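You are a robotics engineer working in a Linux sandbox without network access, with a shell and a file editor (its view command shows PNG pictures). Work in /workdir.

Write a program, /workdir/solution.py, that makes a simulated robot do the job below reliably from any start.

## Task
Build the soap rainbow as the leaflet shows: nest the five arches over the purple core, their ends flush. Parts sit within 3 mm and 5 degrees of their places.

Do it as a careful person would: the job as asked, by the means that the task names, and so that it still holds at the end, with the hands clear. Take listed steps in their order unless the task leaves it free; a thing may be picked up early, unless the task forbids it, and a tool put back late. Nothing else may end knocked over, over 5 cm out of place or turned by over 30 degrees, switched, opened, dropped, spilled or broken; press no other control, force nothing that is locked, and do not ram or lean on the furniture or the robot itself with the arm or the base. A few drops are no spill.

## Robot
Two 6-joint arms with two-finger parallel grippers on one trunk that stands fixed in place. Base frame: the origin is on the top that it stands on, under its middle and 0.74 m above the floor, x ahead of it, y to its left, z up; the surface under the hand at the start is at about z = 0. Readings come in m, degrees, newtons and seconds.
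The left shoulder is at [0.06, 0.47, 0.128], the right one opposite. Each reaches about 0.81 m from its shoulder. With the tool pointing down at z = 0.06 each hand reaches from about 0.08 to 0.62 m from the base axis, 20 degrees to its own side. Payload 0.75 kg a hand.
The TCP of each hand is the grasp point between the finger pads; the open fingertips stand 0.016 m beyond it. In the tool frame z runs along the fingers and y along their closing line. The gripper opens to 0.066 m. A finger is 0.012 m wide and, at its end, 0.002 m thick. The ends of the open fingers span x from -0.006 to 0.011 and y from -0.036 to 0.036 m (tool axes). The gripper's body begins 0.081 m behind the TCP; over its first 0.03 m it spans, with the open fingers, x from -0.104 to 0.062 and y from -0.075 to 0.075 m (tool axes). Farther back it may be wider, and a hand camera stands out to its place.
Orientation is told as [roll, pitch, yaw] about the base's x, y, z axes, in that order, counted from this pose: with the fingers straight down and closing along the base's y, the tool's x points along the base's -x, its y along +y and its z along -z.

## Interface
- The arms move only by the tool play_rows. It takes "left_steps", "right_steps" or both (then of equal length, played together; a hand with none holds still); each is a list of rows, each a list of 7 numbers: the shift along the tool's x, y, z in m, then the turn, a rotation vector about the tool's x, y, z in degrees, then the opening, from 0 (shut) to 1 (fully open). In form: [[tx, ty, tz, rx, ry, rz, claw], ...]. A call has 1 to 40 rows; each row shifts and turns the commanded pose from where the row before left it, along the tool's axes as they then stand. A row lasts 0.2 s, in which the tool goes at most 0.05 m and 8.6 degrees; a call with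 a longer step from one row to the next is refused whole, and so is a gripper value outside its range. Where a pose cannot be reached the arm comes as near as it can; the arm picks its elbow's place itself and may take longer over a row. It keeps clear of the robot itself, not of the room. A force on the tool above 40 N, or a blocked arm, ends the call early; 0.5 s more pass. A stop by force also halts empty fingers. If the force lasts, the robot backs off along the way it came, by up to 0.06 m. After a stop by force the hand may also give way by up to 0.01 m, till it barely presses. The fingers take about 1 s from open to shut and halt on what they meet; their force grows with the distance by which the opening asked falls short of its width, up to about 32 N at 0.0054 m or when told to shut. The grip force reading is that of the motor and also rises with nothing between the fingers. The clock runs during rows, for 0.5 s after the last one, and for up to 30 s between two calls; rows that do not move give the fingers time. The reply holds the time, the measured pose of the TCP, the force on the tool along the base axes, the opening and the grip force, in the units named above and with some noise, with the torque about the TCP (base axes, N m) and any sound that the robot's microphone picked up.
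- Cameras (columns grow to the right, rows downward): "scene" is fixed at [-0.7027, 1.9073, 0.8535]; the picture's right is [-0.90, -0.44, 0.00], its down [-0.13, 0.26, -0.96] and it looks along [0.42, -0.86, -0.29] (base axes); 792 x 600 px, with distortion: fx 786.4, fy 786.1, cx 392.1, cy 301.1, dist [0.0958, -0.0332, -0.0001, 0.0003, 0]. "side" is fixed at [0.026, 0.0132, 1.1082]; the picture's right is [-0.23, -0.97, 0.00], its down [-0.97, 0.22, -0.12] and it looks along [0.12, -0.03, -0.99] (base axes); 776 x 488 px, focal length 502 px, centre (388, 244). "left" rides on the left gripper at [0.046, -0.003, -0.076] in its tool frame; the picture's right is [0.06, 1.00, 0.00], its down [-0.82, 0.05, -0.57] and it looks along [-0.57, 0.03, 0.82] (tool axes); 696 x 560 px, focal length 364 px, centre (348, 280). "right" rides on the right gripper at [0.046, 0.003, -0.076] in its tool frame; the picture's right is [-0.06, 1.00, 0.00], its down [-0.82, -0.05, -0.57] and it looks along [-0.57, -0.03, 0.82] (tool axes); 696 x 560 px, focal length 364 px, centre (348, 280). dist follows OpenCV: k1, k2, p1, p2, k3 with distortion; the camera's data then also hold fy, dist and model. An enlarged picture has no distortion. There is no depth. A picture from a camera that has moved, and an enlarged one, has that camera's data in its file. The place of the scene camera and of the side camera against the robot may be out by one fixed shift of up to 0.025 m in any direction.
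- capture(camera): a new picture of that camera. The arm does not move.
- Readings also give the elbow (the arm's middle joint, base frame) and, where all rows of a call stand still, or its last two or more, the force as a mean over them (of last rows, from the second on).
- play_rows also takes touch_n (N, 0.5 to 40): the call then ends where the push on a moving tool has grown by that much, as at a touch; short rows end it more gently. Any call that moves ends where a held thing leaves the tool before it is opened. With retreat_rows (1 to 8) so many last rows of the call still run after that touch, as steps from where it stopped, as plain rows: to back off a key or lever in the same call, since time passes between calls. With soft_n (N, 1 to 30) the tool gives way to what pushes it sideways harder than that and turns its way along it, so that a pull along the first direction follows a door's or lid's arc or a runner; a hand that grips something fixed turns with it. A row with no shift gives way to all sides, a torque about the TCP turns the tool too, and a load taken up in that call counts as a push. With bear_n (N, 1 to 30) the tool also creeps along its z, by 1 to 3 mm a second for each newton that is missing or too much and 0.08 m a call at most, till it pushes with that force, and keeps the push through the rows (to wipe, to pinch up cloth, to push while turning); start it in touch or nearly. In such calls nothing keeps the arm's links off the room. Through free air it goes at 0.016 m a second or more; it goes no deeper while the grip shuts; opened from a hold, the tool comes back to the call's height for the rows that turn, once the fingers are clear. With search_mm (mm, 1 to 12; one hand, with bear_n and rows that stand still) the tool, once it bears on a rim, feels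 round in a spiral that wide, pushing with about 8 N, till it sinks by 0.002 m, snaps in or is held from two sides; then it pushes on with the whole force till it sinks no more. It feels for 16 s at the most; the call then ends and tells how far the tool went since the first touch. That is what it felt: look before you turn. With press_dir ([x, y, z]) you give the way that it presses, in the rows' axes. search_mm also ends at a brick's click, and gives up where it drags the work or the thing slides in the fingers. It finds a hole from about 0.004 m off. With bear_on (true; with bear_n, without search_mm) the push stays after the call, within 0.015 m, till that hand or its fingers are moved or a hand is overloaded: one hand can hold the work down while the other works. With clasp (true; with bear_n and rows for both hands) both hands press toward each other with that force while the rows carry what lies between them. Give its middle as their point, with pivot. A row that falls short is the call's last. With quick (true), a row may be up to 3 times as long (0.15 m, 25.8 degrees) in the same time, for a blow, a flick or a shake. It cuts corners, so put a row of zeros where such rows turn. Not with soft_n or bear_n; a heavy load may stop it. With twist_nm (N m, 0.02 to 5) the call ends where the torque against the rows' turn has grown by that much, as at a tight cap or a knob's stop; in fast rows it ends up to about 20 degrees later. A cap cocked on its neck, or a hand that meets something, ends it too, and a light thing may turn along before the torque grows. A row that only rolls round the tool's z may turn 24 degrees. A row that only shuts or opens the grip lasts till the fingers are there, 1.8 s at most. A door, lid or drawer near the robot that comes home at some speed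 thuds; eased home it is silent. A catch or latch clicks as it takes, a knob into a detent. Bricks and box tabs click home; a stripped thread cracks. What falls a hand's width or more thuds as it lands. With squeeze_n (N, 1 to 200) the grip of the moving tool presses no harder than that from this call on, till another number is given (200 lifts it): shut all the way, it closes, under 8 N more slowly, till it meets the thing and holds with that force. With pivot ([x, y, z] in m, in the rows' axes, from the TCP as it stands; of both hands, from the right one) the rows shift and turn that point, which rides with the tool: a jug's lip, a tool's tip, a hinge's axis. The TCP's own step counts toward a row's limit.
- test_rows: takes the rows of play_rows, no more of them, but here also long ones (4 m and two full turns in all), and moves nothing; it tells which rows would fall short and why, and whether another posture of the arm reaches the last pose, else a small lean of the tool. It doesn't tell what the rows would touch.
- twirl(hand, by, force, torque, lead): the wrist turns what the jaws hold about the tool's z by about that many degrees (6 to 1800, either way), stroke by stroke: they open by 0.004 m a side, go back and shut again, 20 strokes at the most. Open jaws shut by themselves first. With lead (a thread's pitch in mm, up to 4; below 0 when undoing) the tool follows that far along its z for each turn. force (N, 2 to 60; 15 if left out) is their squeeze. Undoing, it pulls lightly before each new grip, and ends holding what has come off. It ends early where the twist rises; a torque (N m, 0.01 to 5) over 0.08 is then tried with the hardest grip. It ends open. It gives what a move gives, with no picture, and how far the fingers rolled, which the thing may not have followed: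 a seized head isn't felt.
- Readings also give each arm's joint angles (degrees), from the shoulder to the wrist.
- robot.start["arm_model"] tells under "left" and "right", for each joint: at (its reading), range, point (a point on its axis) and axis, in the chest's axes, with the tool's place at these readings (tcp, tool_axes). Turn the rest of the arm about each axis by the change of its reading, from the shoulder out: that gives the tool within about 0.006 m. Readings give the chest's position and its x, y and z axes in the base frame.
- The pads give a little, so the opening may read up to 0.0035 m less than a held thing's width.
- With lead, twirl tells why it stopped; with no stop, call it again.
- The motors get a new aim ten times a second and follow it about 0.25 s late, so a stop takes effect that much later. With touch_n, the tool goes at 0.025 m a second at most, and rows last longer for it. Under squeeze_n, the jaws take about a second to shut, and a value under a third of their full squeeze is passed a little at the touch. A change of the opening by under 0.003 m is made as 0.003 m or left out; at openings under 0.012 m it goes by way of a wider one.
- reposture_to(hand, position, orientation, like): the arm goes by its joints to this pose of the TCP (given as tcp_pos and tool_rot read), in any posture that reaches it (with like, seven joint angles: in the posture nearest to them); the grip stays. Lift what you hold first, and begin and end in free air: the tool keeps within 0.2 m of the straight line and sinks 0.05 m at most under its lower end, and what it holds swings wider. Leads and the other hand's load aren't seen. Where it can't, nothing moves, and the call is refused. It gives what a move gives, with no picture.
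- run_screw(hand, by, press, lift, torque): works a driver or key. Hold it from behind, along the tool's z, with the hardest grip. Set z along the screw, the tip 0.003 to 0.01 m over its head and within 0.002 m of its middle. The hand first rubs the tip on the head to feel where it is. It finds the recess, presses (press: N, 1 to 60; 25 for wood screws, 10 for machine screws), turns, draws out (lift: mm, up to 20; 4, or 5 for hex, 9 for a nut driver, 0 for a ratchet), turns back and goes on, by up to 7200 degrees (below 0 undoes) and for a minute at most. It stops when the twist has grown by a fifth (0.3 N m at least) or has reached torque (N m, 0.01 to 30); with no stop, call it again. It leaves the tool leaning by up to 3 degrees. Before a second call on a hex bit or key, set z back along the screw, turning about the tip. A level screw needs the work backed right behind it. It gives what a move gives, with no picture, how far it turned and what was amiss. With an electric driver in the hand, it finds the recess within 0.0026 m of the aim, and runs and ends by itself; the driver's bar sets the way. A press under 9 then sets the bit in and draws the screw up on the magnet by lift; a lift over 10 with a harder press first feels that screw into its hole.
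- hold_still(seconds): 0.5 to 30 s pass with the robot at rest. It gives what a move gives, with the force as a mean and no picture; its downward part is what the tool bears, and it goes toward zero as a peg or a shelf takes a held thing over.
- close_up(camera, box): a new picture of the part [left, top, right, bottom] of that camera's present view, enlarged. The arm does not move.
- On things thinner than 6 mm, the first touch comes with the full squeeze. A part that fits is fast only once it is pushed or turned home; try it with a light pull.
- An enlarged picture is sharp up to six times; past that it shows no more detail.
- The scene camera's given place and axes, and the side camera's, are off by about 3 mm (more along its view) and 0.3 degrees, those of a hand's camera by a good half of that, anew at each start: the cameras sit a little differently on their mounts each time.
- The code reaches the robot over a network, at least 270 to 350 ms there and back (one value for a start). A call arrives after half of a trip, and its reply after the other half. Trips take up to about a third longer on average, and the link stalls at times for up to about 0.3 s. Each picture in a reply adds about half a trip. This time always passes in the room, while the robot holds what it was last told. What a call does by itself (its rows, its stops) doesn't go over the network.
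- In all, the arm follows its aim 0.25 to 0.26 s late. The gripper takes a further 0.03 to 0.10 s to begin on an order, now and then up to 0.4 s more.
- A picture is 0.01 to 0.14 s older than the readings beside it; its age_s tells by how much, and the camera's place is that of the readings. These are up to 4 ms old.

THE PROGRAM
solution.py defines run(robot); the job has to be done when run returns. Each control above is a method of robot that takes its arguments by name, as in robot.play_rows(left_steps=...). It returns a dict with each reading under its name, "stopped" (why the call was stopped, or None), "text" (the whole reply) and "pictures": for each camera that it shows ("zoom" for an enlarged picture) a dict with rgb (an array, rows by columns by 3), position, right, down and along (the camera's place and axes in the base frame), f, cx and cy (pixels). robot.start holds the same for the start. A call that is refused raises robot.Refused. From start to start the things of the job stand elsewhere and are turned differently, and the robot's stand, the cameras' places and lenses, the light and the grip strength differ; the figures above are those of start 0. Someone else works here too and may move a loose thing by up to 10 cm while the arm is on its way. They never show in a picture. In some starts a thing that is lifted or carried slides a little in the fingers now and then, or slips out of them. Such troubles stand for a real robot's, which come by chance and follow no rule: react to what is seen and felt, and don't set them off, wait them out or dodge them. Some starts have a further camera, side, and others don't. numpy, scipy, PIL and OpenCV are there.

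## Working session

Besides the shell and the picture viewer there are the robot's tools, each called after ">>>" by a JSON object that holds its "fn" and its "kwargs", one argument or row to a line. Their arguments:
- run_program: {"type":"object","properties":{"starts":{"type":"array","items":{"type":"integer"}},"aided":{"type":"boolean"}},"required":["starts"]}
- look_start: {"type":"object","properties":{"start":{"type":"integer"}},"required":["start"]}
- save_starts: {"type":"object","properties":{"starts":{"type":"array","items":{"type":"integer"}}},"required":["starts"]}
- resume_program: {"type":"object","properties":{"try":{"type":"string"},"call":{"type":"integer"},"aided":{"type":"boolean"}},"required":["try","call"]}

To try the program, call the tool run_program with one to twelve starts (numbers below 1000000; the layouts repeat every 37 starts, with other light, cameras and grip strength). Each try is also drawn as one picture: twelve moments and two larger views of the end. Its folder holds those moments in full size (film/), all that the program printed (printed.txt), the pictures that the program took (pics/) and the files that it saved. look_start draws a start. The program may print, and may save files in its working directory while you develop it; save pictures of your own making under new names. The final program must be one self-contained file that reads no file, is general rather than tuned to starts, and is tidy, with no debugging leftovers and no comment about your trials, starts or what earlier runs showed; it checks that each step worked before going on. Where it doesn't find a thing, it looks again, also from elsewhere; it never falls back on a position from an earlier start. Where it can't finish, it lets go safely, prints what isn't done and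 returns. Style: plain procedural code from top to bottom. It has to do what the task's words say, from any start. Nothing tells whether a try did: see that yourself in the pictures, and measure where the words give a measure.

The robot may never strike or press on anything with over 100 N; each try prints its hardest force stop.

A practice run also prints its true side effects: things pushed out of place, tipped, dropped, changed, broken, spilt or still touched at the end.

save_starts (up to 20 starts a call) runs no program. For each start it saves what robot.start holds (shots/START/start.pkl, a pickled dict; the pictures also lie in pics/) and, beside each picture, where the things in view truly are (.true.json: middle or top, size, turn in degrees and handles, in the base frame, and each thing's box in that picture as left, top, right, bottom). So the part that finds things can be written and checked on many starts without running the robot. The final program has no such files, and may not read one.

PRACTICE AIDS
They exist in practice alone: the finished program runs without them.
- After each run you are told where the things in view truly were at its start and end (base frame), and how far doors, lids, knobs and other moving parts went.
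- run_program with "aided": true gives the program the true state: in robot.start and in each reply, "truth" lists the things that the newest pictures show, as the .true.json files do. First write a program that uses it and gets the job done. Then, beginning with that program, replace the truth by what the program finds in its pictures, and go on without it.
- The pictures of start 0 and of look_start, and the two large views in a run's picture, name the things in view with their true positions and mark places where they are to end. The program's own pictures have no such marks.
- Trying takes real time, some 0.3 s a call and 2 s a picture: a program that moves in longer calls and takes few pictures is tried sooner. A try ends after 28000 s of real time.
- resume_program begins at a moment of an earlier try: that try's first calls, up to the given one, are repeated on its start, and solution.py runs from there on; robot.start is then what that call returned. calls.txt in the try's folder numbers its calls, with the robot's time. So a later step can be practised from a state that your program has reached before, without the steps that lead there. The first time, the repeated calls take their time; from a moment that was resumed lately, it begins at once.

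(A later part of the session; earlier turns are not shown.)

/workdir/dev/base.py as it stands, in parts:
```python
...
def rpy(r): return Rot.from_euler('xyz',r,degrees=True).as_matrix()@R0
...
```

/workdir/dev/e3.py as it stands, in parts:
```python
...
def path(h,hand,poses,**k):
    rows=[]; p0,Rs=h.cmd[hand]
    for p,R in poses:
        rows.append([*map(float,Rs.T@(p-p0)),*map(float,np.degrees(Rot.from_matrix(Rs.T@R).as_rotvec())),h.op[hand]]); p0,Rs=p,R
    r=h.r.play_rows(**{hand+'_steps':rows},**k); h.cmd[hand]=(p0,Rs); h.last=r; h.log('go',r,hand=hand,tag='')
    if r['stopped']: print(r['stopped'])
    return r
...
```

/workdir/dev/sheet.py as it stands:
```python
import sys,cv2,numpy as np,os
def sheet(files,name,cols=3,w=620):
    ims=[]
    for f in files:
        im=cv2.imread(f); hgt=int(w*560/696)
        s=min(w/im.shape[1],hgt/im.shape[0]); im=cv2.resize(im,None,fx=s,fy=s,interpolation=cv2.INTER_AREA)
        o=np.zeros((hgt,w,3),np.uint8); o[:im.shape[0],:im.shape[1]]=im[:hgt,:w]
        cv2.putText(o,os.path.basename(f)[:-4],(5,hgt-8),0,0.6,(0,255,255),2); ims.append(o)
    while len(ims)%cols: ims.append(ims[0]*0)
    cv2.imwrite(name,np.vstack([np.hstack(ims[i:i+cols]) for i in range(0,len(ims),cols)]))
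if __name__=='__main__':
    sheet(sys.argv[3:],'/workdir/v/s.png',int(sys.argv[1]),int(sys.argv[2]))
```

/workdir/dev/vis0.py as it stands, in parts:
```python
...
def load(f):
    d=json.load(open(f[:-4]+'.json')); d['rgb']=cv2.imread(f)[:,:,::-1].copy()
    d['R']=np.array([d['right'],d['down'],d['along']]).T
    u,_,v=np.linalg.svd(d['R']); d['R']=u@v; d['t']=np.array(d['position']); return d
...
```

>>> {"fn": "run_program", "kwargs": {
  "starts": [5],
  "aided": true
}}

```text
start 5: the program ran to its end; ended at 239 s after 126 calls; force stops 0; side effects: none; picture: runs/009_start5/film.png
truly, at the start (base frame, m): blue soap arch middle [0.367, -0.247, 0.013], turned -2.0 degrees; green soap arch middle [0.378, -0.067, 0.017], turned -110.0 degrees; yellow soap arch middle [0.328, 0.052, 0.02], turned 10.0 degrees; orange soap arch middle [0.236, -0.258, 0.024], turned 172.0 degrees; red soap arch middle [0.231, 0.051, 0.027], turned -98.0 degrees; clamp frame middle [0.29, 0.188, 0.004], turned 0.0 degrees; rainbow mould middle [0.24, -0.1, 0.02], turned -90.0 degrees; teal letter block middle [0.315, 0.27, 0.021], turned -90.0 degrees; rainbow leaflet middle [0.569, -0.161, 0.133], turned -89.0 degrees; letter rack middle [0.315, 0.36, 0.006], turned -90.0 degrees; stamp leaflet middle [0.529, 0.36, 0.133], turned -90.0 degrees; soap stamp body middle [0.217, 0.36, 0.02], turned -90.0 degrees
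truly, at the end (base frame, m): blue soap arch middle [0.241, -0.099, 0.033], turned 90.0 degrees; green soap arch middle [0.24, -0.099, 0.037], turned -90.0 degrees; yellow soap arch middle [0.241, -0.098, 0.04], turned 90.0 degrees; orange soap arch middle [0.241, -0.098, 0.044], turned -90.0 degrees; red soap arch middle [0.241, -0.099, 0.048], turned -90.0 degrees; rainbow mould middle [0.24, -0.099, 0.02], turned -90.0 degrees; blue letter block middle [0.315, 0.36, 0.021], turned -90.0 degrees; yellow letter block middle [0.315, 0.33, 0.021], turned -90.0 degrees; soap stamp body middle [0.217, 0.36, 0.02], turned -90.0 degrees; letter rack middle [0.315, 0.36, 0.006], turned -90.0 degrees; red letter block middle [0.315, 0.3, 0.021], turned -90.0 degrees; teal letter block middle [0.315, 0.27, 0.021], turned -90.0 degrees; clamp frame middle [0.29, 0.188, 0.004], turned 0.0 degrees; stamp leaflet middle [0.529, 0.36, 0.133], turned -90.0 degrees; rainbow leaflet middle [0.569, -0.161, 0.133], turned -89.0 degrees
0.235 -0.095  0.072] err [2.9 0.5 6.3] [ 0.1 -0.7 -0.2] F [3.7, 4.1, 9.6] op 0.0445 18.7
    97 set ([0.241, -0.098, 0.045], -90.0, 2, [0.02, 0.07])
98 open right [ 0.235 -0.095  0.072] err [2.1 0.9 5.9] [ 0.2 -0.6 -0.3] F [2.1, 2.6, 7.8] op 0.0565 0.0
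    99 open ([0.238, -0.099, 0.047], -90.0, 10, [0.02, 0.074])
100 up right [ 0.235 -0.095  0.112] err [-0.6 -3.7 -8.6] [-1.4  0.4  0.1] F [-0.4, -2.0, -5.6] op 0.0563 0.0
    101 up ([0.241, -0.099, 0.044], -90.0, 0, [0.02, 0.067])
102  right [ 0.235 -0.095  0.13 ] err [ 0.8 -3.8 -8.7] [-1.5  0.   0. ] F [-0.1, -2.4, -7.1] op 0.0659 0.0
103  right [0.231 0.051 0.13 ] err [ 2.6 -1.1 -2.8] [-0.8 -0.7  0.3] F [-7.2, -20.5, -4.5] op 0.0659 0.1
    104 high ([0.231, 0.051, 0.027], -98.0, 0, [0.0, 0.054])
105  right [0.231 0.051 0.088] err [ 1.8 -0.3 -3.4] [-0.8 -0.3 -0.1] F [2.0, 8.5, 1.3] op 0.0659 0.0
106 dith [0.231 0.051 0.088] err [ 0.9 -0.2 -8.3] [-1.2 -0.1 -0.1] 
    107 hover ([0.231, 0.051, 0.027], -98.0, 0, [0.0, 0.054])
108 dith [0.2301 0.0512 0.0713] err [ 0.5 -3.5 -9.8] [-1.7 -0.4 -0. ] 
    109 down ([0.231, 0.051, 0.027], -98.0, 0, [0.0, 0.054])
110 shut right [0.2301 0.0512 0.0713] err [ 0.5 -3.6 -9.2] [-1.7 -0.3 -0. ] F [-2.7, -8.6, -0.2] op 0.0445 19.4
    111 shut ([0.232, 0.051, 0.027], -98.0, 0, [0.0, 0.055])
112 lift right [0.2301 0.0512 0.1513] err [ 1.  -1.9 -5.3] [-1.3 -0.4  0.2] F [-5.5, -18.6, -6.4] op 0.0445 18.8
    113 lift ([0.233, 0.053, 0.111], -99.0, 0, [0.084, 0.139])
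114 over right [ 0.24  -0.1    0.143] err [-0.8  2.9 -3.9] [-1.1  0.  -0.3] F [5.4, 12.5, 1.5] op 0.0445 19.2
115 dith [ 0.24  -0.1    0.123] err [ 0.  -0.7 -1.5] [-0.6 -0.3 -0.1] 
    116 al0.04 ([0.244, -0.099, 0.085], -90.0, 1, [0.057, 0.113])
117 dith [ 0.236 -0.101  0.103] err [ 0.4 -1.4 -1.6] [-0.6 -0.5 -0.2] 
    118 al0.02 ([0.239, -0.102, 0.065], -90.0, 1, [0.037, 0.093])
119 dith [ 0.237 -0.099  0.091] err [-1.2 -1.6 -1.3] [-0.6 -0.3  0. ] 
    120 al0.008 ([0.239, -0.099, 0.053], -90.0, 1, [0.025, 0.081])
121 set right [ 0.238 -0.1    0.079] err [0.1 0.3 7.2] [-0.  -0.7  0. ] F [-0.5, 0.0, 7.0] op 0.0445 19.1
    122 set ([0.241, -0.098, 0.05], -90.0, 1, [0.022, 0.077])
123 open right [ 0.238 -0.1    0.079] err [0.  1.  5.1] [ 0.2 -0.6 -0.1] F [-0.5, 1.2, 3.9] op 0.0565 0.0
    124 open ([0.241, -0.099, 0.048], -90.0, 1, [0.02, 0.076])
125 up right [ 0.238 -0.1    0.119] err [-2.4 -2.8 -9.5] [-1.6  0.4  0.3] F [-0.6, -0.8, -6.2] op 0.0565 0.1
    126 up ([0.241, -0.099, 0.048], -90.0, 1, [0.02, 0.076])
```

```bash
cd /workdir; grep -v "^[0-9]*  right\|dith" runs/009_start5/printed.txt | cut -c1-150 | head -75; ls runs/009_start5/pics/*.png | wc -l; python3 dev/sheet.py 4 480 $(ls runs/009_start5/pics/*right.png | sed -n '2,13p')
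```

```text
1  left [0.28 0.42 0.28] err [0.  1.5 0.3] [-1.1 -0.   0.2] F [5.2, -2.7, 3.7] op 0.0659 0.1
    4 high ([0.367, -0.247, 0.013], -2.0, 0, [0.0, 0.026])
    7 hover ([0.367, -0.247, 0.013], -2.0, 0, [0.0, 0.026])
    9 down ([0.367, -0.247, 0.013], -2.0, 0, [0.0, 0.026])
10 shut right [ 0.3677 -0.2467  0.0364] err [-1.1  1.1 -0.9] [-0.1  0.3  0. ] F [1.7, 0.9, 0.4] op 0.0446 18.9
    11 shut ([0.367, -0.246, 0.013], -2.0, 0, [0.0, 0.026])
12 lift right [ 0.3677 -0.2467  0.1164] err [-2.7  0.3 -7.8] [-0.5  1.3  0.5] F [-1.2, -1.1, -7.0] op 0.0446 19.4
    13 lift ([0.366, -0.248, 0.086], -2.0, 1, [0.073, 0.1])
14 over right [ 0.24  -0.1    0.115] err [ 1.9 -3.5 -1.4] [-0.6  0.1 -0.5] F [-4.6, -9.0, -2.2] op 0.0446 19.1
    16 al0.04 ([0.244, -0.101, 0.068], 89.0, 1, [0.055, 0.082])
    18 al0.02 ([0.239, -0.101, 0.049], 91.0, 1, [0.035, 0.062])
    20 al0.008 ([0.242, -0.1, 0.038], 90.0, 1, [0.025, 0.051])
21 set right [ 0.235 -0.098  0.051] err [ 3.6 -0.9  6.3] [-0.2 -0.5  0. ] F [1.7, 1.2, 12.6] op 0.0446 19.8
    22 set ([0.241, -0.099, 0.034], 90.0, 0, [0.021, 0.047])
23 open right [ 0.235 -0.098  0.051] err [ 5.1 -1.   4.2] [ 0.3 -0.8 -0.2] F [1.5, 2.2, 2.8] op 0.0566 0.0
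    24 open ([0.241, -0.099, 0.033], 90.0, 0, [0.02, 0.046])
25 up right [ 0.235 -0.098  0.091] err [  1.9  -5.6 -10.4] [-1.5  0.2 -0. ] F [0.2, -0.9, -6.4] op 0.0566 0.0
    26 up ([0.241, -0.099, 0.033], 90.0, 0, [0.02, 0.046])
    29 high ([0.378, -0.067, 0.017], -110.0, 0, [0.0, 0.033])
    32 hover ([0.378, -0.067, 0.017], -110.0, 0, [0.0, 0.033])
    34 down ([0.378, -0.067, 0.017], -110.0, 0, [0.0, 0.033])
35 shut right [ 0.3778 -0.0665  0.0471] err [-0.8 -1.6 -3.9] [-0.9  0.4  0.3] F [-6.0, -6.4, -0.5] op 0.0446 19.1
    36 shut ([0.378, -0.068, 0.017], -110.0, 0, [0.0, 0.034])
37 lift right [ 0.3778 -0.0665  0.1271] err [ -1.3  -1.7 -14.2] [-1.7  1.3  0.2] F [-0.7, -1.6, -6.1] op 0.0446 18.6
    38 lift ([0.378, -0.068, 0.086], -111.0, 1, [0.069, 0.104])
39 over right [ 0.24  -0.1    0.122] err [ 3.2  0.1 -3.5] [-0.9  0.1 -0.6] F [6.7, 12.1, -0.6] op 0.0446 18.9
    41 al0.04 ([0.244, -0.102, 0.073], -90.0, 0, [0.056, 0.09])
    43 al0.02 ([0.24, -0.101, 0.051], -90.0, 0, [0.035, 0.068])
    45 al0.008 ([0.24, -0.099, 0.04], -90.0, 1, [0.023, 0.057])
46 set right [ 0.236 -0.098  0.058] err [1.4 0.2 5.7] [-0.2 -0.7  0. ] F [0.6, 2.0, 9.6] op 0.0446 18.7
    47 set ([0.24, -0.098, 0.037], -90.0, 1, [0.02, 0.054])
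48 open right [ 0.236 -0.098  0.058] err [1.5 0.8 4.2] [-0.  -0.7  0. ] F [-0.3, 0.7, 3.5] op 0.0566 0.1
    49 open ([0.24, -0.098, 0.037], -90.0, 0, [0.02, 0.053])
50 up right [ 0.236 -0.098  0.098] err [-1.5 -4.2 -8.8] [-1.7  0.4  0.4] F [-1.0, -2.1, -6.1] op 0.0566 0.0
    51 up ([0.24, -0.098, 0.037], -90.0, 0, [0.02, 0.053])
    54 high ([0.328, 0.052, 0.02], 10.0, 0, [0.0, 0.04])
    57 hover ([0.328, 0.052, 0.02], 10.0, 0, [0.0, 0.04])
    59 down ([0.328, 0.052, 0.02], 10.0, 0, [0.0, 0.04])
60 shut right [0.3265 0.0524 0.0557] err [ 1.1 -1.  -7.3] [-0.9 -0.1 -0. ] F [6.4, 10.5, 0.7] op 0.0446 18.4
    61 shut ([0.328, 0.055, 0.02], 9.0, 0, [0.0, 0.04])
62 lift right [0.3265 0.0524 0.1357] err [  0.4  -2.7 -13.6] [-1.8  0.2  0.2] F [-2.3, -7.3, -6.2] op 0.0446 18.7
    63 lift ([0.328, 0.053, 0.094], 9.0, 1, [0.074, 0.115])
64 over right [ 0.24  -0.1    0.129] err [ 3.6 -0.1 -3.2] [-0.7 -0.  -0.7] F [6.4, 10.5, 1.2] op 0.0446 18.1
    66 al0.04 ([0.247, -0.104, 0.079], 89.0, 10, [0.053, 0.105])
    68 al0.02 ([0.24, -0.099, 0.059], 91.0, 10, [0.034, 0.085])
    70 al0.008 ([0.239, -0.1, 0.048], 90.0, 8, [0.024, 0.073])
71 set right [ 0.234 -0.097  0.065] err [1.4 0.9 7.3] [-0.  -0.8  0. ] F [0.5, 1.0, 7.7] op 0.0446 18.3
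    72 set ([0.24, -0.097, 0.045], 90.0, 9, [0.02, 0.069])
73 open right [ 0.234 -0.097  0.065] err [1.3 1.7 5.5] [ 0.2 -0.7  0. ] F [1.0, 3.0, 4.9] op 0.0566 0.0
    74 open ([0.241, -0.098, 0.042], 90.0, 6, [0.02, 0.065])
75 up right [ 0.234 -0.097  0.105] err [-1.8 -3.6 -7.8] [-1.6  0.3  0.4] F [0.3, -1.3, -6.6] op 0.0566 0.0
    76 up ([0.241, -0.098, 0.042], 90.0, 6, [0.02, 0.065])
    79 high ([0.236, -0.258, 0.024], 172.0, 0, [0.0, 0.047])
    82 hover ([0.236, -0.258, 0.024], 172.0, 0, [0.0, 0.047])
    84 down ([0.236, -0.258, 0.024], 172.0, 0, [0.0, 0.047])
85 shut right [ 0.2358 -0.2572  0.0553] err [1.6 0.3 1. ] [ 0.1 -0.4 -0.1] F [2.0, 1.3, 1.6] op 0.0445 18.8
    86 shut ([0.236, -0.257, 0.024], 172.0, 0, [0.0, 0.047])
87 lift right [ 0.2358 -0.2572  0.1353] err [-1.1 -3.5 -4.5] [-0.7  0.2  0.1] F [0.5, -1.9, -7.5] op 0.0445 18.9
    88 lift ([0.234, -0.262, 0.098], 171.0, 1, [0.074, 0.122])
89 over right [ 0.24  -0.1    0.136] err [ 0.  -3.5 -0.8] [-0.5 -0.3 -0.6] F [-5.3, -9.8, -4.4] op 0.0445 18.7
    91 al0.04 ([0.244, -0.106, 0.08], -91.0, 0, [0.057, 0.104])
    93 al0.02 ([0.24, -0.099, 0.061], -90.0, 0, [0.037, 0.085])
    95 al0.008 ([0.241, -0.1, 0.049], -90.0, 2, [0.024, 0.074])
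96 set right [ 0.235 -0.095  0.072] err [2.9 0.5 6.3] [ 0.1 -0.7 -0.2] F [3.7, 4.1, 9.6] op 0.0445 18.7
    97 set ([0.241, -0.098, 0.045], -90.0, 2, [0.02, 0.07])
98 open right [ 0.235 -0.095  0.072] err [2.1 0.9 5.9] [ 0.2 -0.6 -0.3] F [2.1, 2.6, 7.8] op 0.0565 0.0
    99 open ([0.238, -0.099, 0.047], -90.0, 10, [0.02, 0.074])
100 up right [ 0.235 -0.095  0.112] err [-0.6 -3.7 -8.6] [-1.4  0.4  0.1] F [-0.4, -2.0, -5.6] op 0.0563 0.0
    101 up ([0.241, -0.099, 0.044], -90.0, 0, [0.02, 0.067])
    104 high ([0.231, 0.051, 0.027], -98.0, 0, [0.0, 0.054])
    107 hover ([0.231, 0.051, 0.027], -98.0, 0, [0.0, 0.054])
    109 down ([0.231, 0.051, 0.027], -98.0, 0, [0.0, 0.054])
110 shut right [0.2301 0.0512 0.0713] err [ 0.5 -3.6 -9.2] [-1.7 -0.3 -0. ] F [-2.7, -8.6, -0.2] op 0.0445 19.4
    111 shut ([0.232, 0.051, 0.027], -98.0, 0, [0.0, 0.055])
112 lift right [0.2301 0.0512 0.1513] err [ 1.  -1.9 -5.3] [-1.3 -0.4  0.2] F [-5.5, -18.6, -6.4] op 0.0445 18.8
59
```

View /workdir/v/s.png

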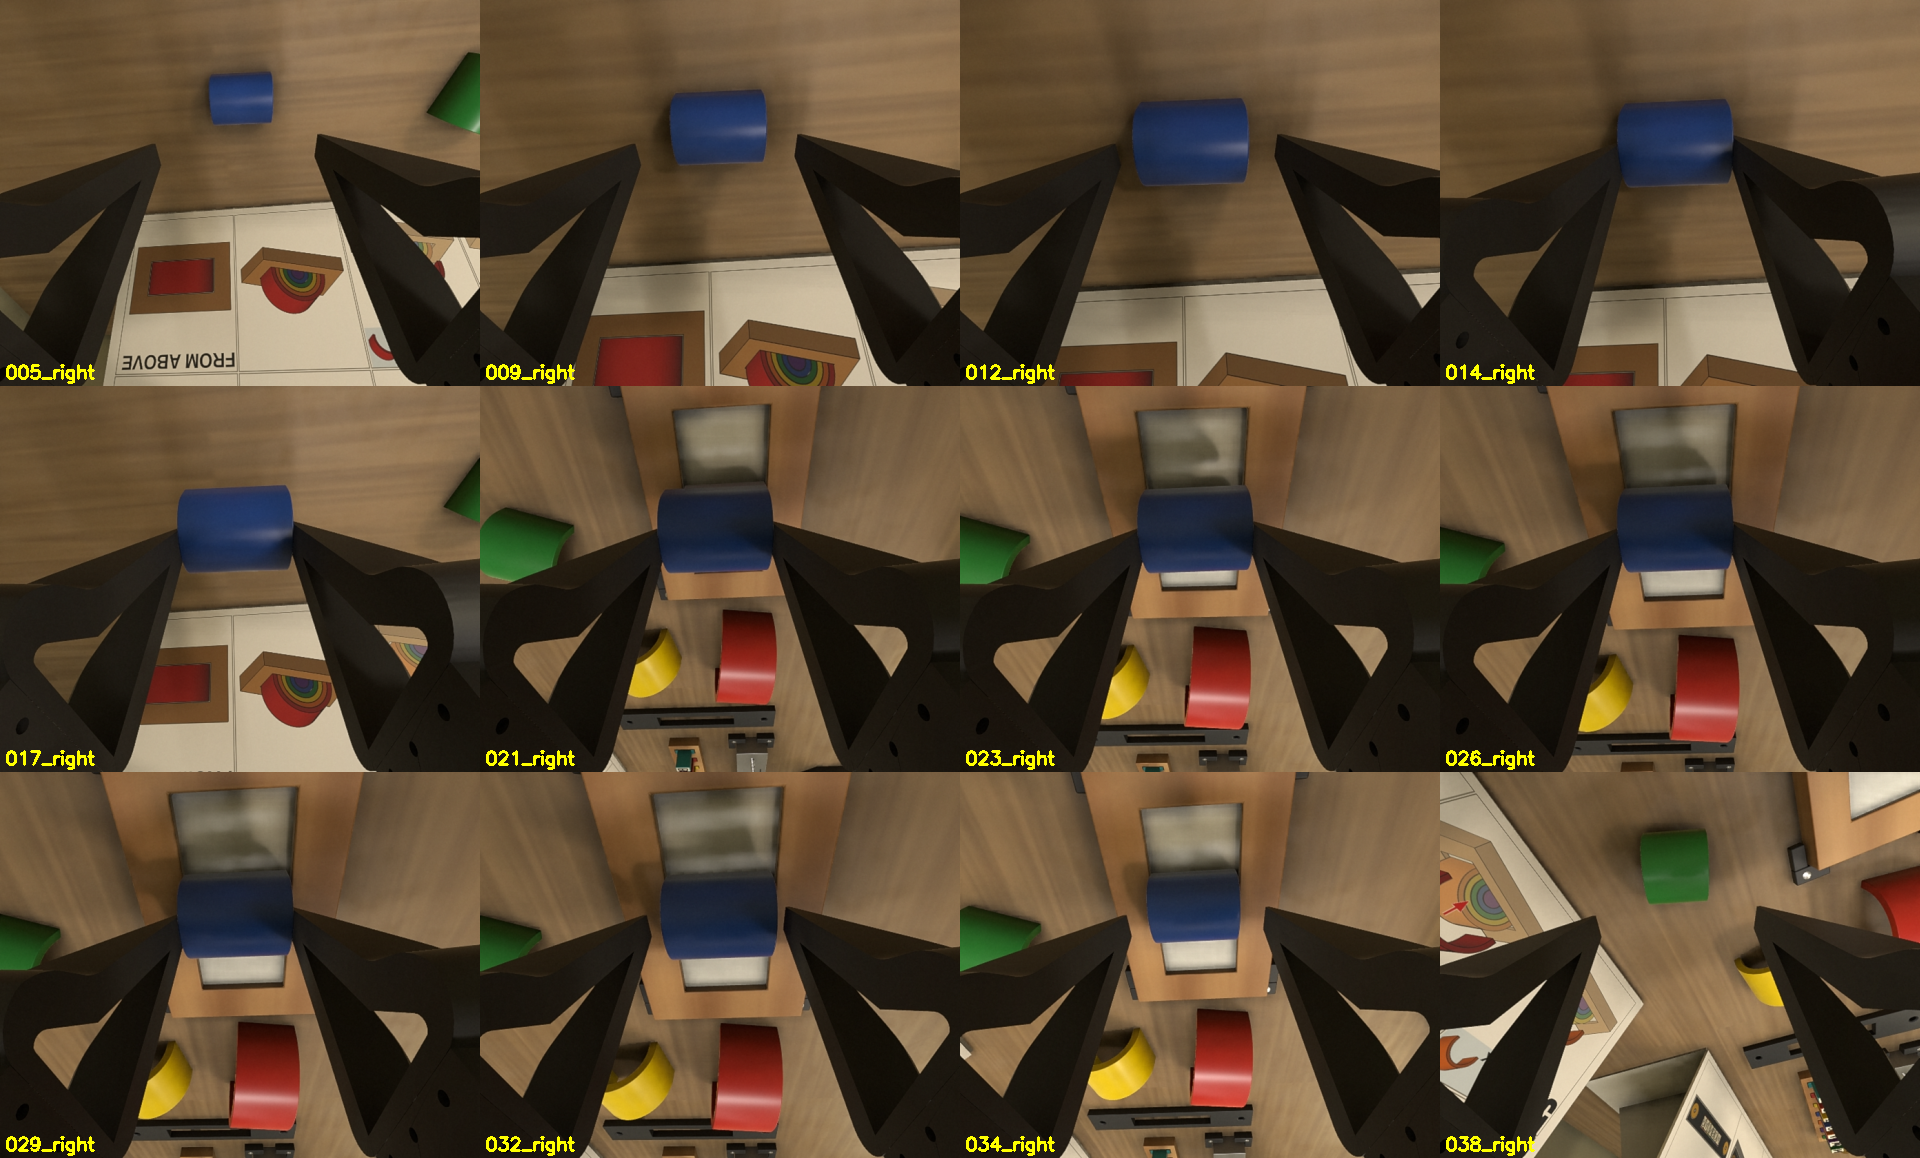

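```bash
cd /workdir; ls runs/009_start5/pics/*right.png | sed 's/.*\///;s/_right.png//' | tr '\n' ' '; python3 dev/sheet.py 4 480 $(ls runs/009_start5/pics/*right.png | sed -n '29p;31p;34p;38p;41p;42p;44p;45p;49p;51p;53p;56p')
```

```text
000 005 009 012 014 017 021 023 026 029 032 034 038 042 044 047 050 054 057 059 062 065 067 071 075 077 080 082 086 089 091 094 096 098 102 105 108 110 112 116 119 121 123 126 128 131 135 137 139 141 145 147 150 152 154 156 
```

View /workdir/v/s.png

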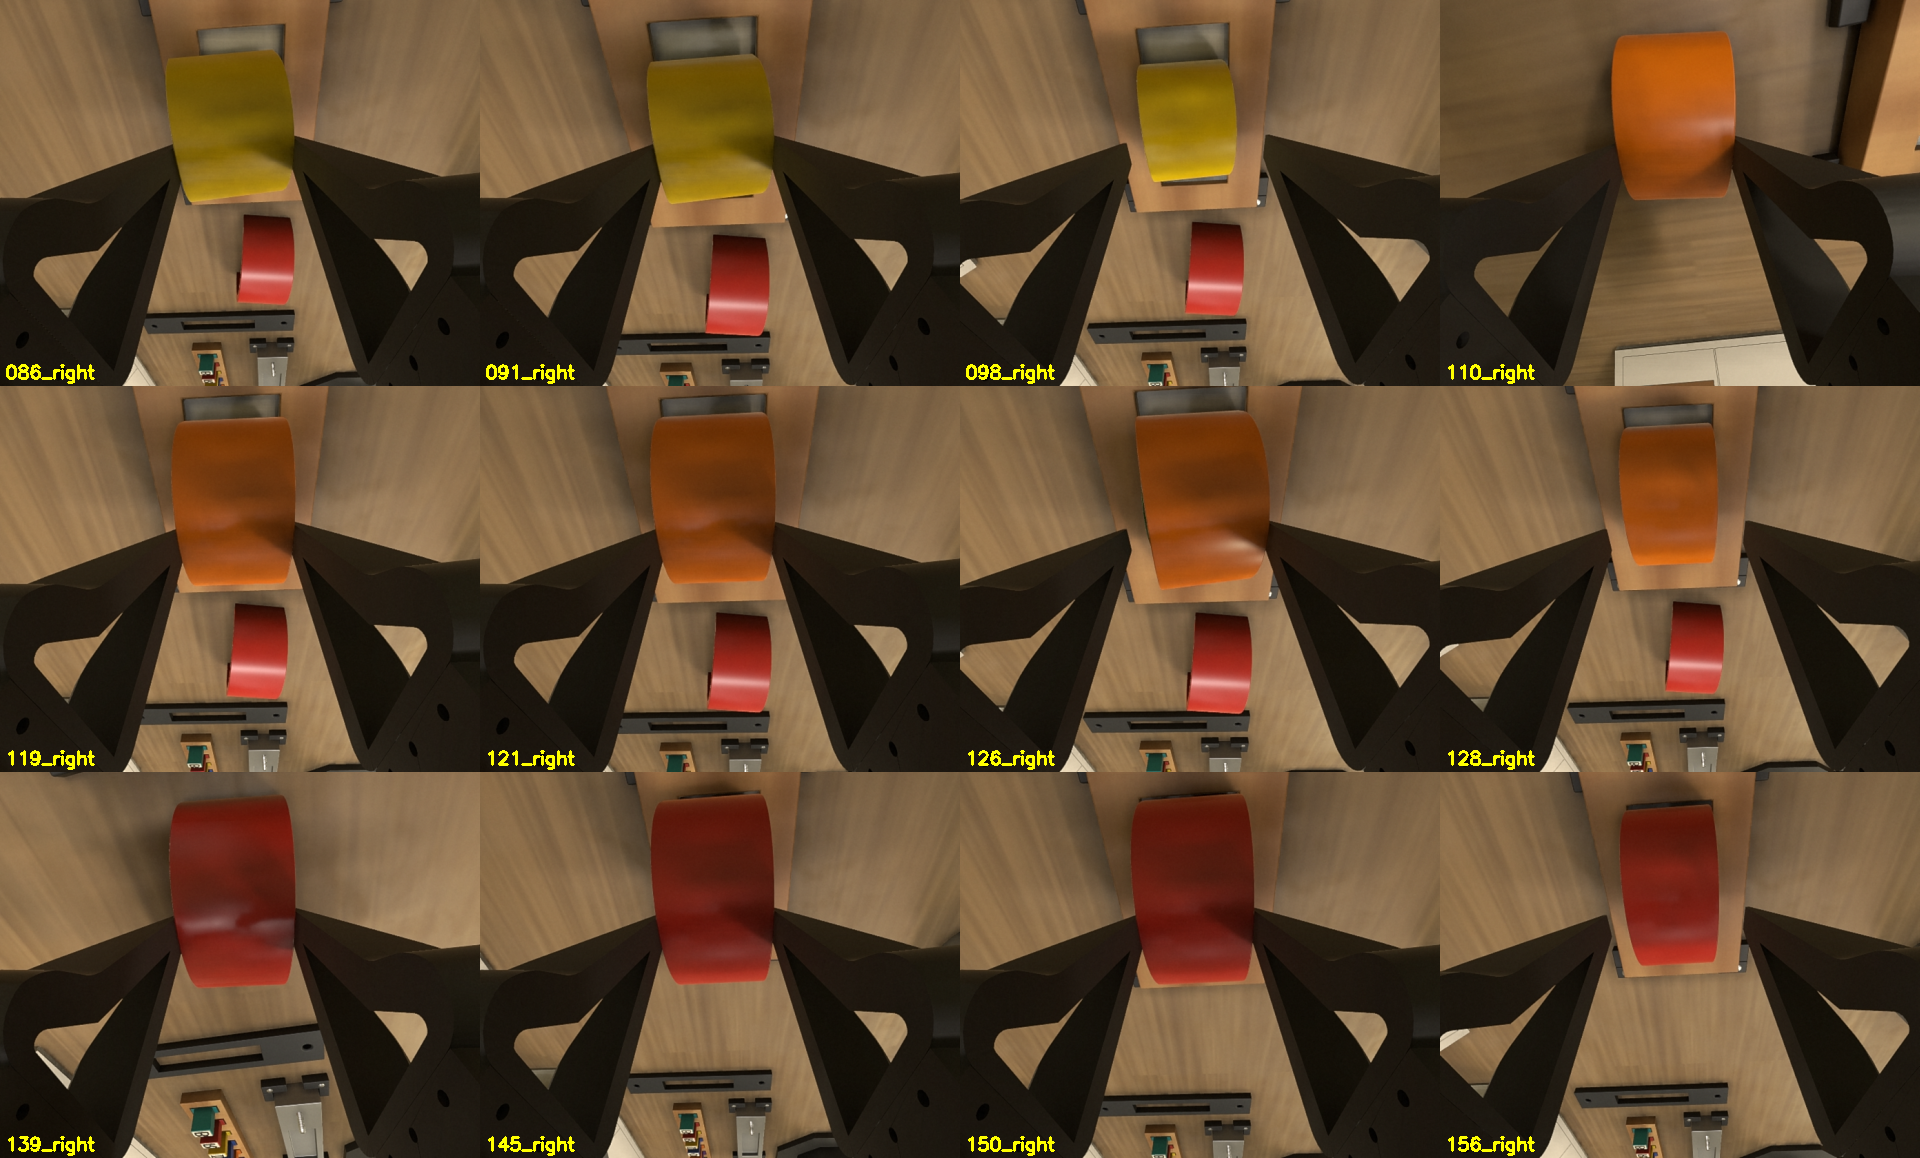

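```bash
cd /workdir; cat runs/009_start5/pics/150_right.json; python3 - <<'EOF'
import cv2,numpy as np
ims=[]
for n in range(36):
    im=cv2.imread(f'shots/{n}/pics/000_right.png'); im=cv2.resize(im,(232,187),interpolation=cv2.INTER_AREA); cv2.putText(im,str(n),(3,15),0,.5,(0,255,255),1); ims.append(im)
cv2.imwrite('v/s.png',np.vstack([np.hstack(ims[i:i+9]) for i in range(0,36,9)]))
a=cv2.imread('runs/009_start5/pics/121_right.png')[0:150,190:490]; b=cv2.imread('runs/009_start5/pics/150_right.png')[0:150,190:490]
cv2.imwrite('v/t.png',cv2.resize(np.vstack([a,b]),None,fx=4,fy=4,interpolation=cv2.INTER_NEAREST))
EOF
```

```text
{"position": [0.2338, -0.1484, 0.1646], "right": [-0.9891, 0.1394, 0.0469], "down": [0.14, 0.7954, 0.5897], "along": [0.0449, 0.5899, -0.8062], "f": 363.5, "cx": 348.0, "cy": 280.0, "age_s": 0.106}
```

View /workdir/v/s.png

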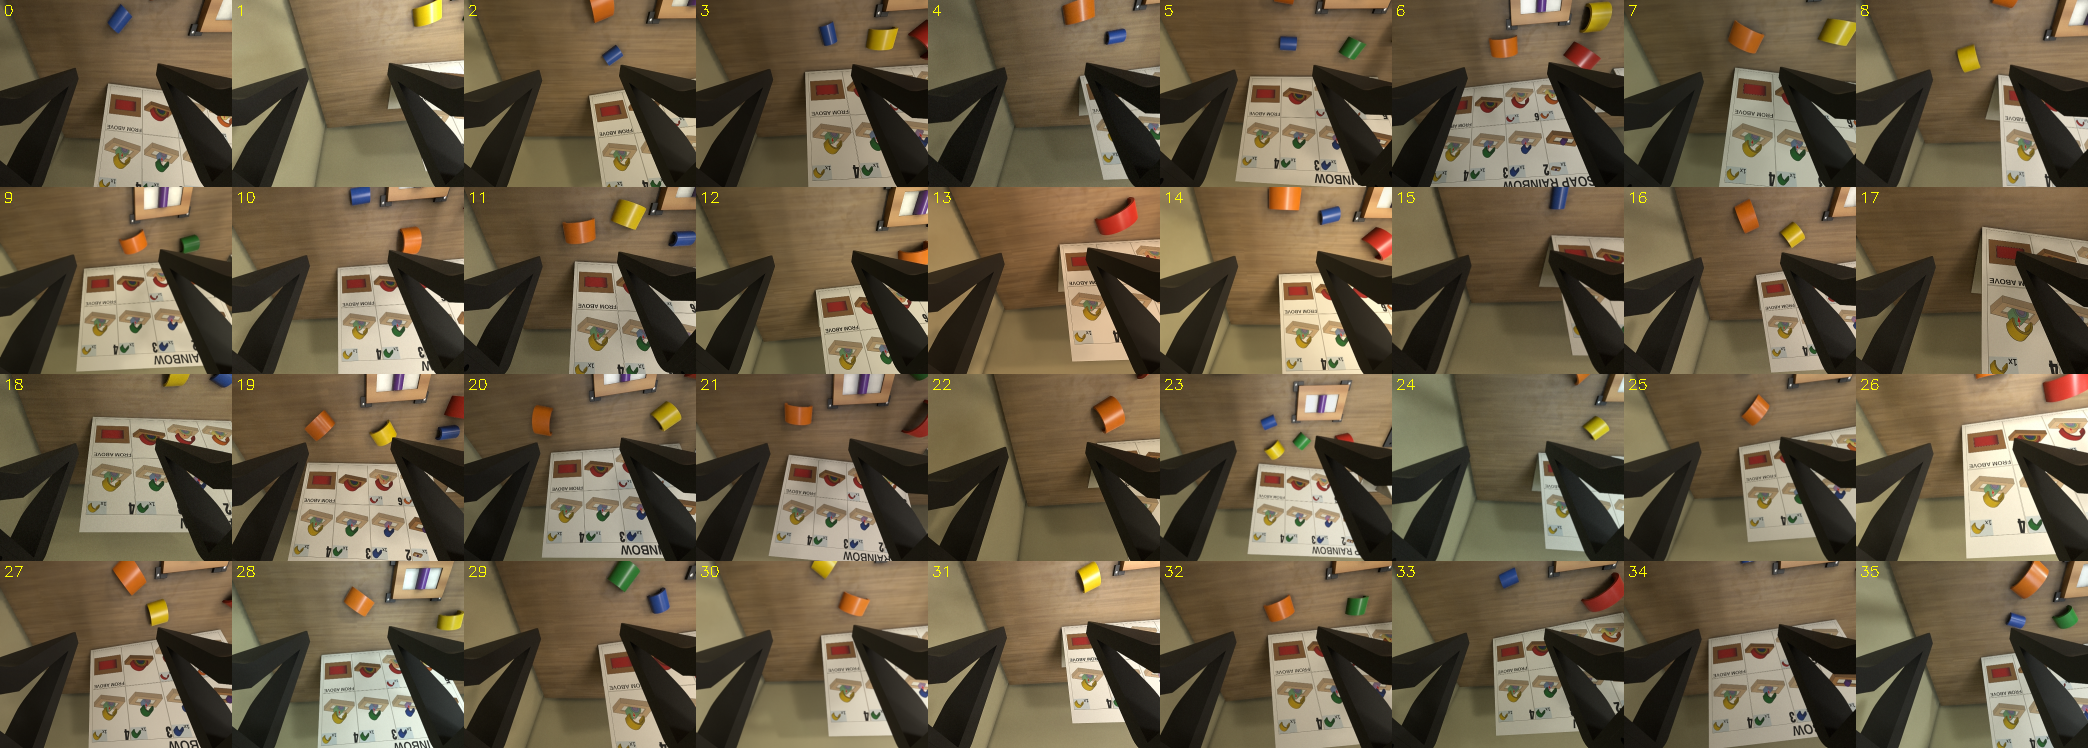

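View /workdir/v/t.png

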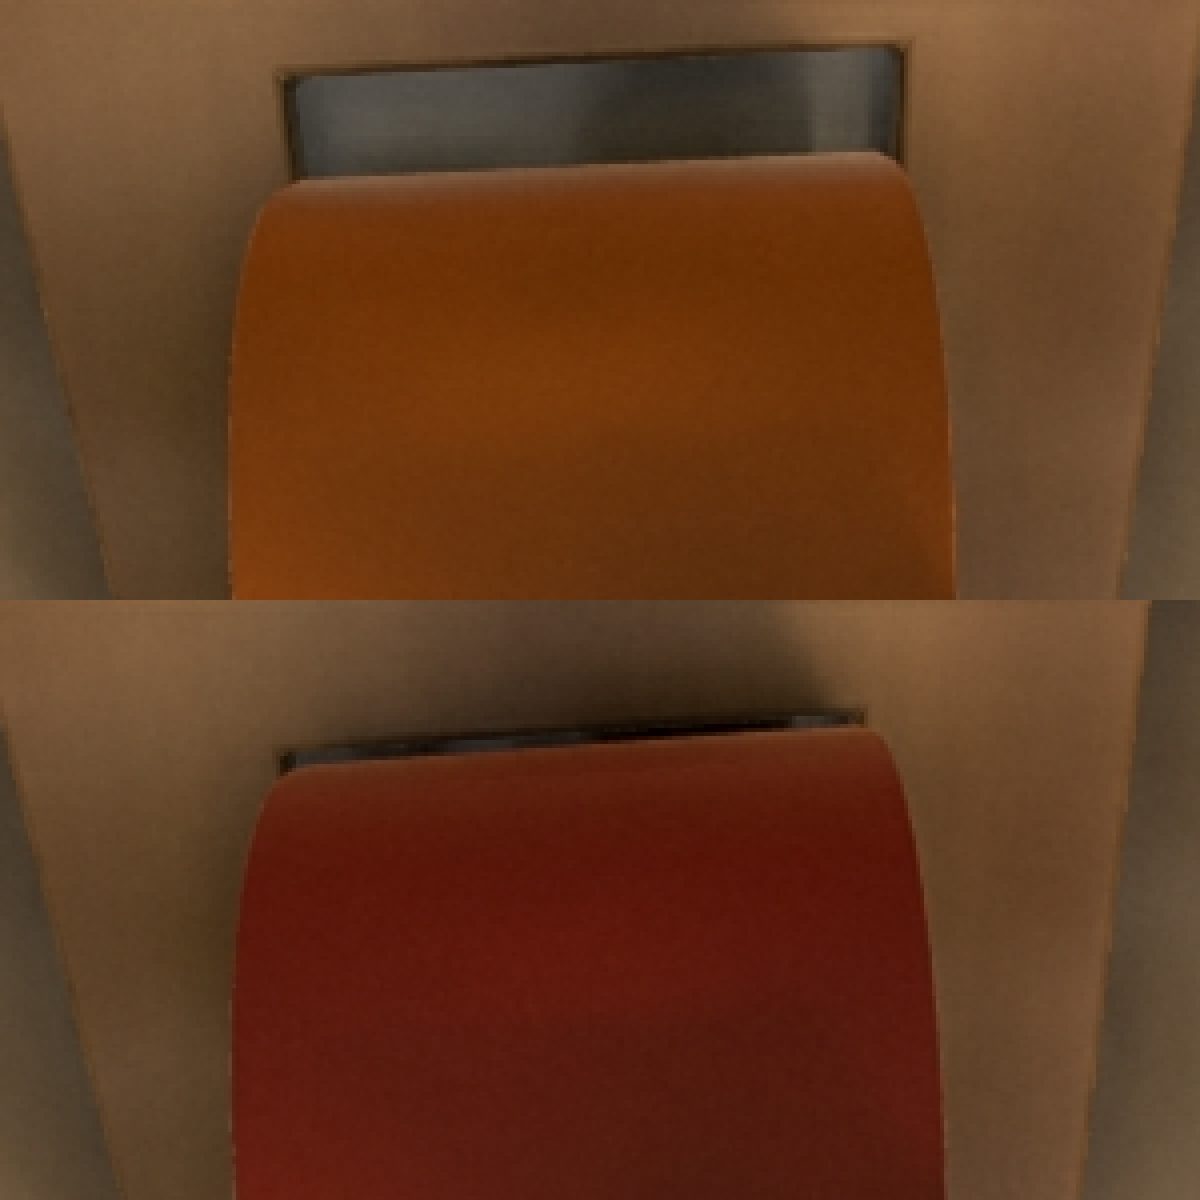

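```bash
cd /workdir; cat > dev/fing.py <<'EOF'
import sys; sys.path.insert(0,'dev')
from base import *; import cv2
np.set_printoptions(linewidth=200,suppress=True,precision=4)
for hand in('right','left'):
    acc=[];M=[];T=[]
    for n in range(37):
        s=pickle.load(open(f'shots/{n}/start.pkl','rb')); p=s['pictures'][hand]
        R=rpy(s[hand+'_tool_rot']); C=np.array([p['right'],p['down'],p['along']]).T
        M.append(R.T@C); T.append(R.T@(np.array(p['position'])-s[hand+'_tcp_pos']))
        v=cv2.GaussianBlur(p['rgb'].max(2).astype(np.float32),(0,0),.8); acc.append(v<0.55*np.median(v[:180]))
    print(hand,np.mean(M,0),np.mean(T,0),np.std(T,0),np.std(M,0).max())
    m=np.mean(acc,0); cv2.imwrite(f'v/f_{hand}.png',(m*255).astype(np.uint8))
    Mm=np.mean(M,0);Tm=np.mean(T,0)
    b=(cv2.GaussianBlur(m.astype(np.float32),(0,0),1)>.5).astype(np.uint8); b[:170]=0
    for c in cv2.findContours(b,cv2.RETR_EXTERNAL,cv2.CHAIN_APPROX_NONE)[0]:
        if cv2.contourArea(c)>5000:
            a=cv2.approxPolyDP(c,2,True)[:,0]; print(a.tolist())
            for u in a:
                if 100<u[0]<600:
                    r=Mm@[(u[0]-347.5)/363.5,(u[1]-279.5)/363.5,1]; y=.033*np.sign(r[1]); print('  ',u,Tm+r*(y-Tm[1])/r[1])
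cv2.imwrite('v/s.png',np.hstack([cv2.imread('v/f_left.png'),cv2.imread('v/f_right.png'),cv2.resize(cv2.imread('runs/009_start5/pics/009_right.png')[170:310,180:354],None,fx=4,fy=4)]))
EOF
python3 dev/fing.py
```

```text
right [[-0.0598 -0.8168 -0.5738]
 [ 0.9982 -0.0487 -0.0346]
 [ 0.0003 -0.5749  0.8182]] [ 0.0463  0.0027 -0.0759] [0.0007 0.0006 0.0002] 0.0011218996907515653
[[221, 207], [204, 210], [0, 275], [0, 382], [37, 377], [69, 363], [115, 327], [125, 322], [127, 324], [118, 343], [62, 416], [29, 476], [22, 482], [15, 483], [8, 492], [0, 490], [0, 559], [123, 559], [231, 242], [229, 224]]
   [221 207] [ 0.0089 -0.033   0.0136]
   [204 210] [ 0.0128 -0.033   0.0031]
   [115 327] [ 0.0125 -0.033  -0.0369]
   [125 322] [ 0.0116 -0.033  -0.0347]
   [127 324] [ 0.0111 -0.033  -0.0346]
   [118 343] [ 0.0103 -0.033  -0.0379]
   [123 559] [-0.0141 -0.033  -0.0564]
   [231 242] [-0.0018 -0.033   0.0138]
   [229 224] [ 0.0028 -0.033   0.0159]
[[473, 195], [467, 217], [469, 232], [592, 530], [604, 553], [610, 559], [695, 559], [695, 446], [652, 388], [621, 356], [589, 314], [590, 312], [626, 335], [651, 345], [679, 352], [695, 352], [695, 237], [484, 193]]
   [473 195] [0.0082 0.033  0.0137]
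   [467 217] [0.0009 0.033  0.016 ]
   [469 232] [-0.002   0.033   0.0126]
   [592 530] [-0.0127  0.033  -0.0547]
   [589 314] [ 0.0128  0.033  -0.0389]
   [590 312] [ 0.0132  0.033  -0.0389]
   [484 193] [0.0117 0.033  0.0063]
left [[ 0.0601 -0.8168 -0.5738]
 [ 0.9982  0.0493  0.0344]
 [ 0.0002 -0.5749  0.8183]] [ 0.0465 -0.0029 -0.0763] [0.0005 0.0005 0.0002] 0.001033542144192448
[[470, 211], [463, 239], [540, 465], [546, 490], [574, 559], [695, 559], [695, 491], [682, 494], [672, 478], [659, 465], [636, 420], [576, 341], [565, 321], [569, 320], [612, 353], [643, 372], [658, 377], [695, 381], [695, 276], [481, 208]]
   [470 211] [0.0069 0.033  0.0157]
   [463 239] [-0.0015  0.033   0.0152]
   [540 465] [-0.0119  0.033  -0.0443]
   [546 490] [-0.0133  0.033  -0.0476]
   [574 559] [-0.0136  0.033  -0.0568]
   [576 341] [ 0.0105  0.033  -0.0377]
   [565 321] [ 0.011   0.033  -0.0339]
   [569 320] [ 0.0118  0.033  -0.0345]
   [481 208] [0.0107 0.033  0.0091]
[[222, 194], [207, 193], [0, 236], [0, 354], [44, 347], [84, 326], [106, 309], [108, 311], [96, 329], [88, 335], [27, 409], [0, 447], [0, 559], [87, 559], [125, 480], [144, 427], [170, 371], [176, 350], [228, 226], [226, 200]]
   [222 194] [ 0.0088 -0.033   0.013 ]
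   [207 193] [ 0.0131 -0.033   0.003 ]
   [106 309] [ 0.0137 -0.033  -0.0391]
   [108 311] [ 0.0132 -0.033  -0.0389]
   [125 480] [-0.0117 -0.033  -0.0488]
   [144 427] [-0.0096 -0.033  -0.0413]
   [170 371] [-0.0088 -0.033  -0.0302]
   [176 350] [-0.0071 -0.033  -0.0264]
   [228 226] [-0.0009 -0.033   0.0141]
   [226 200] [ 0.0062 -0.033   0.0155]
```

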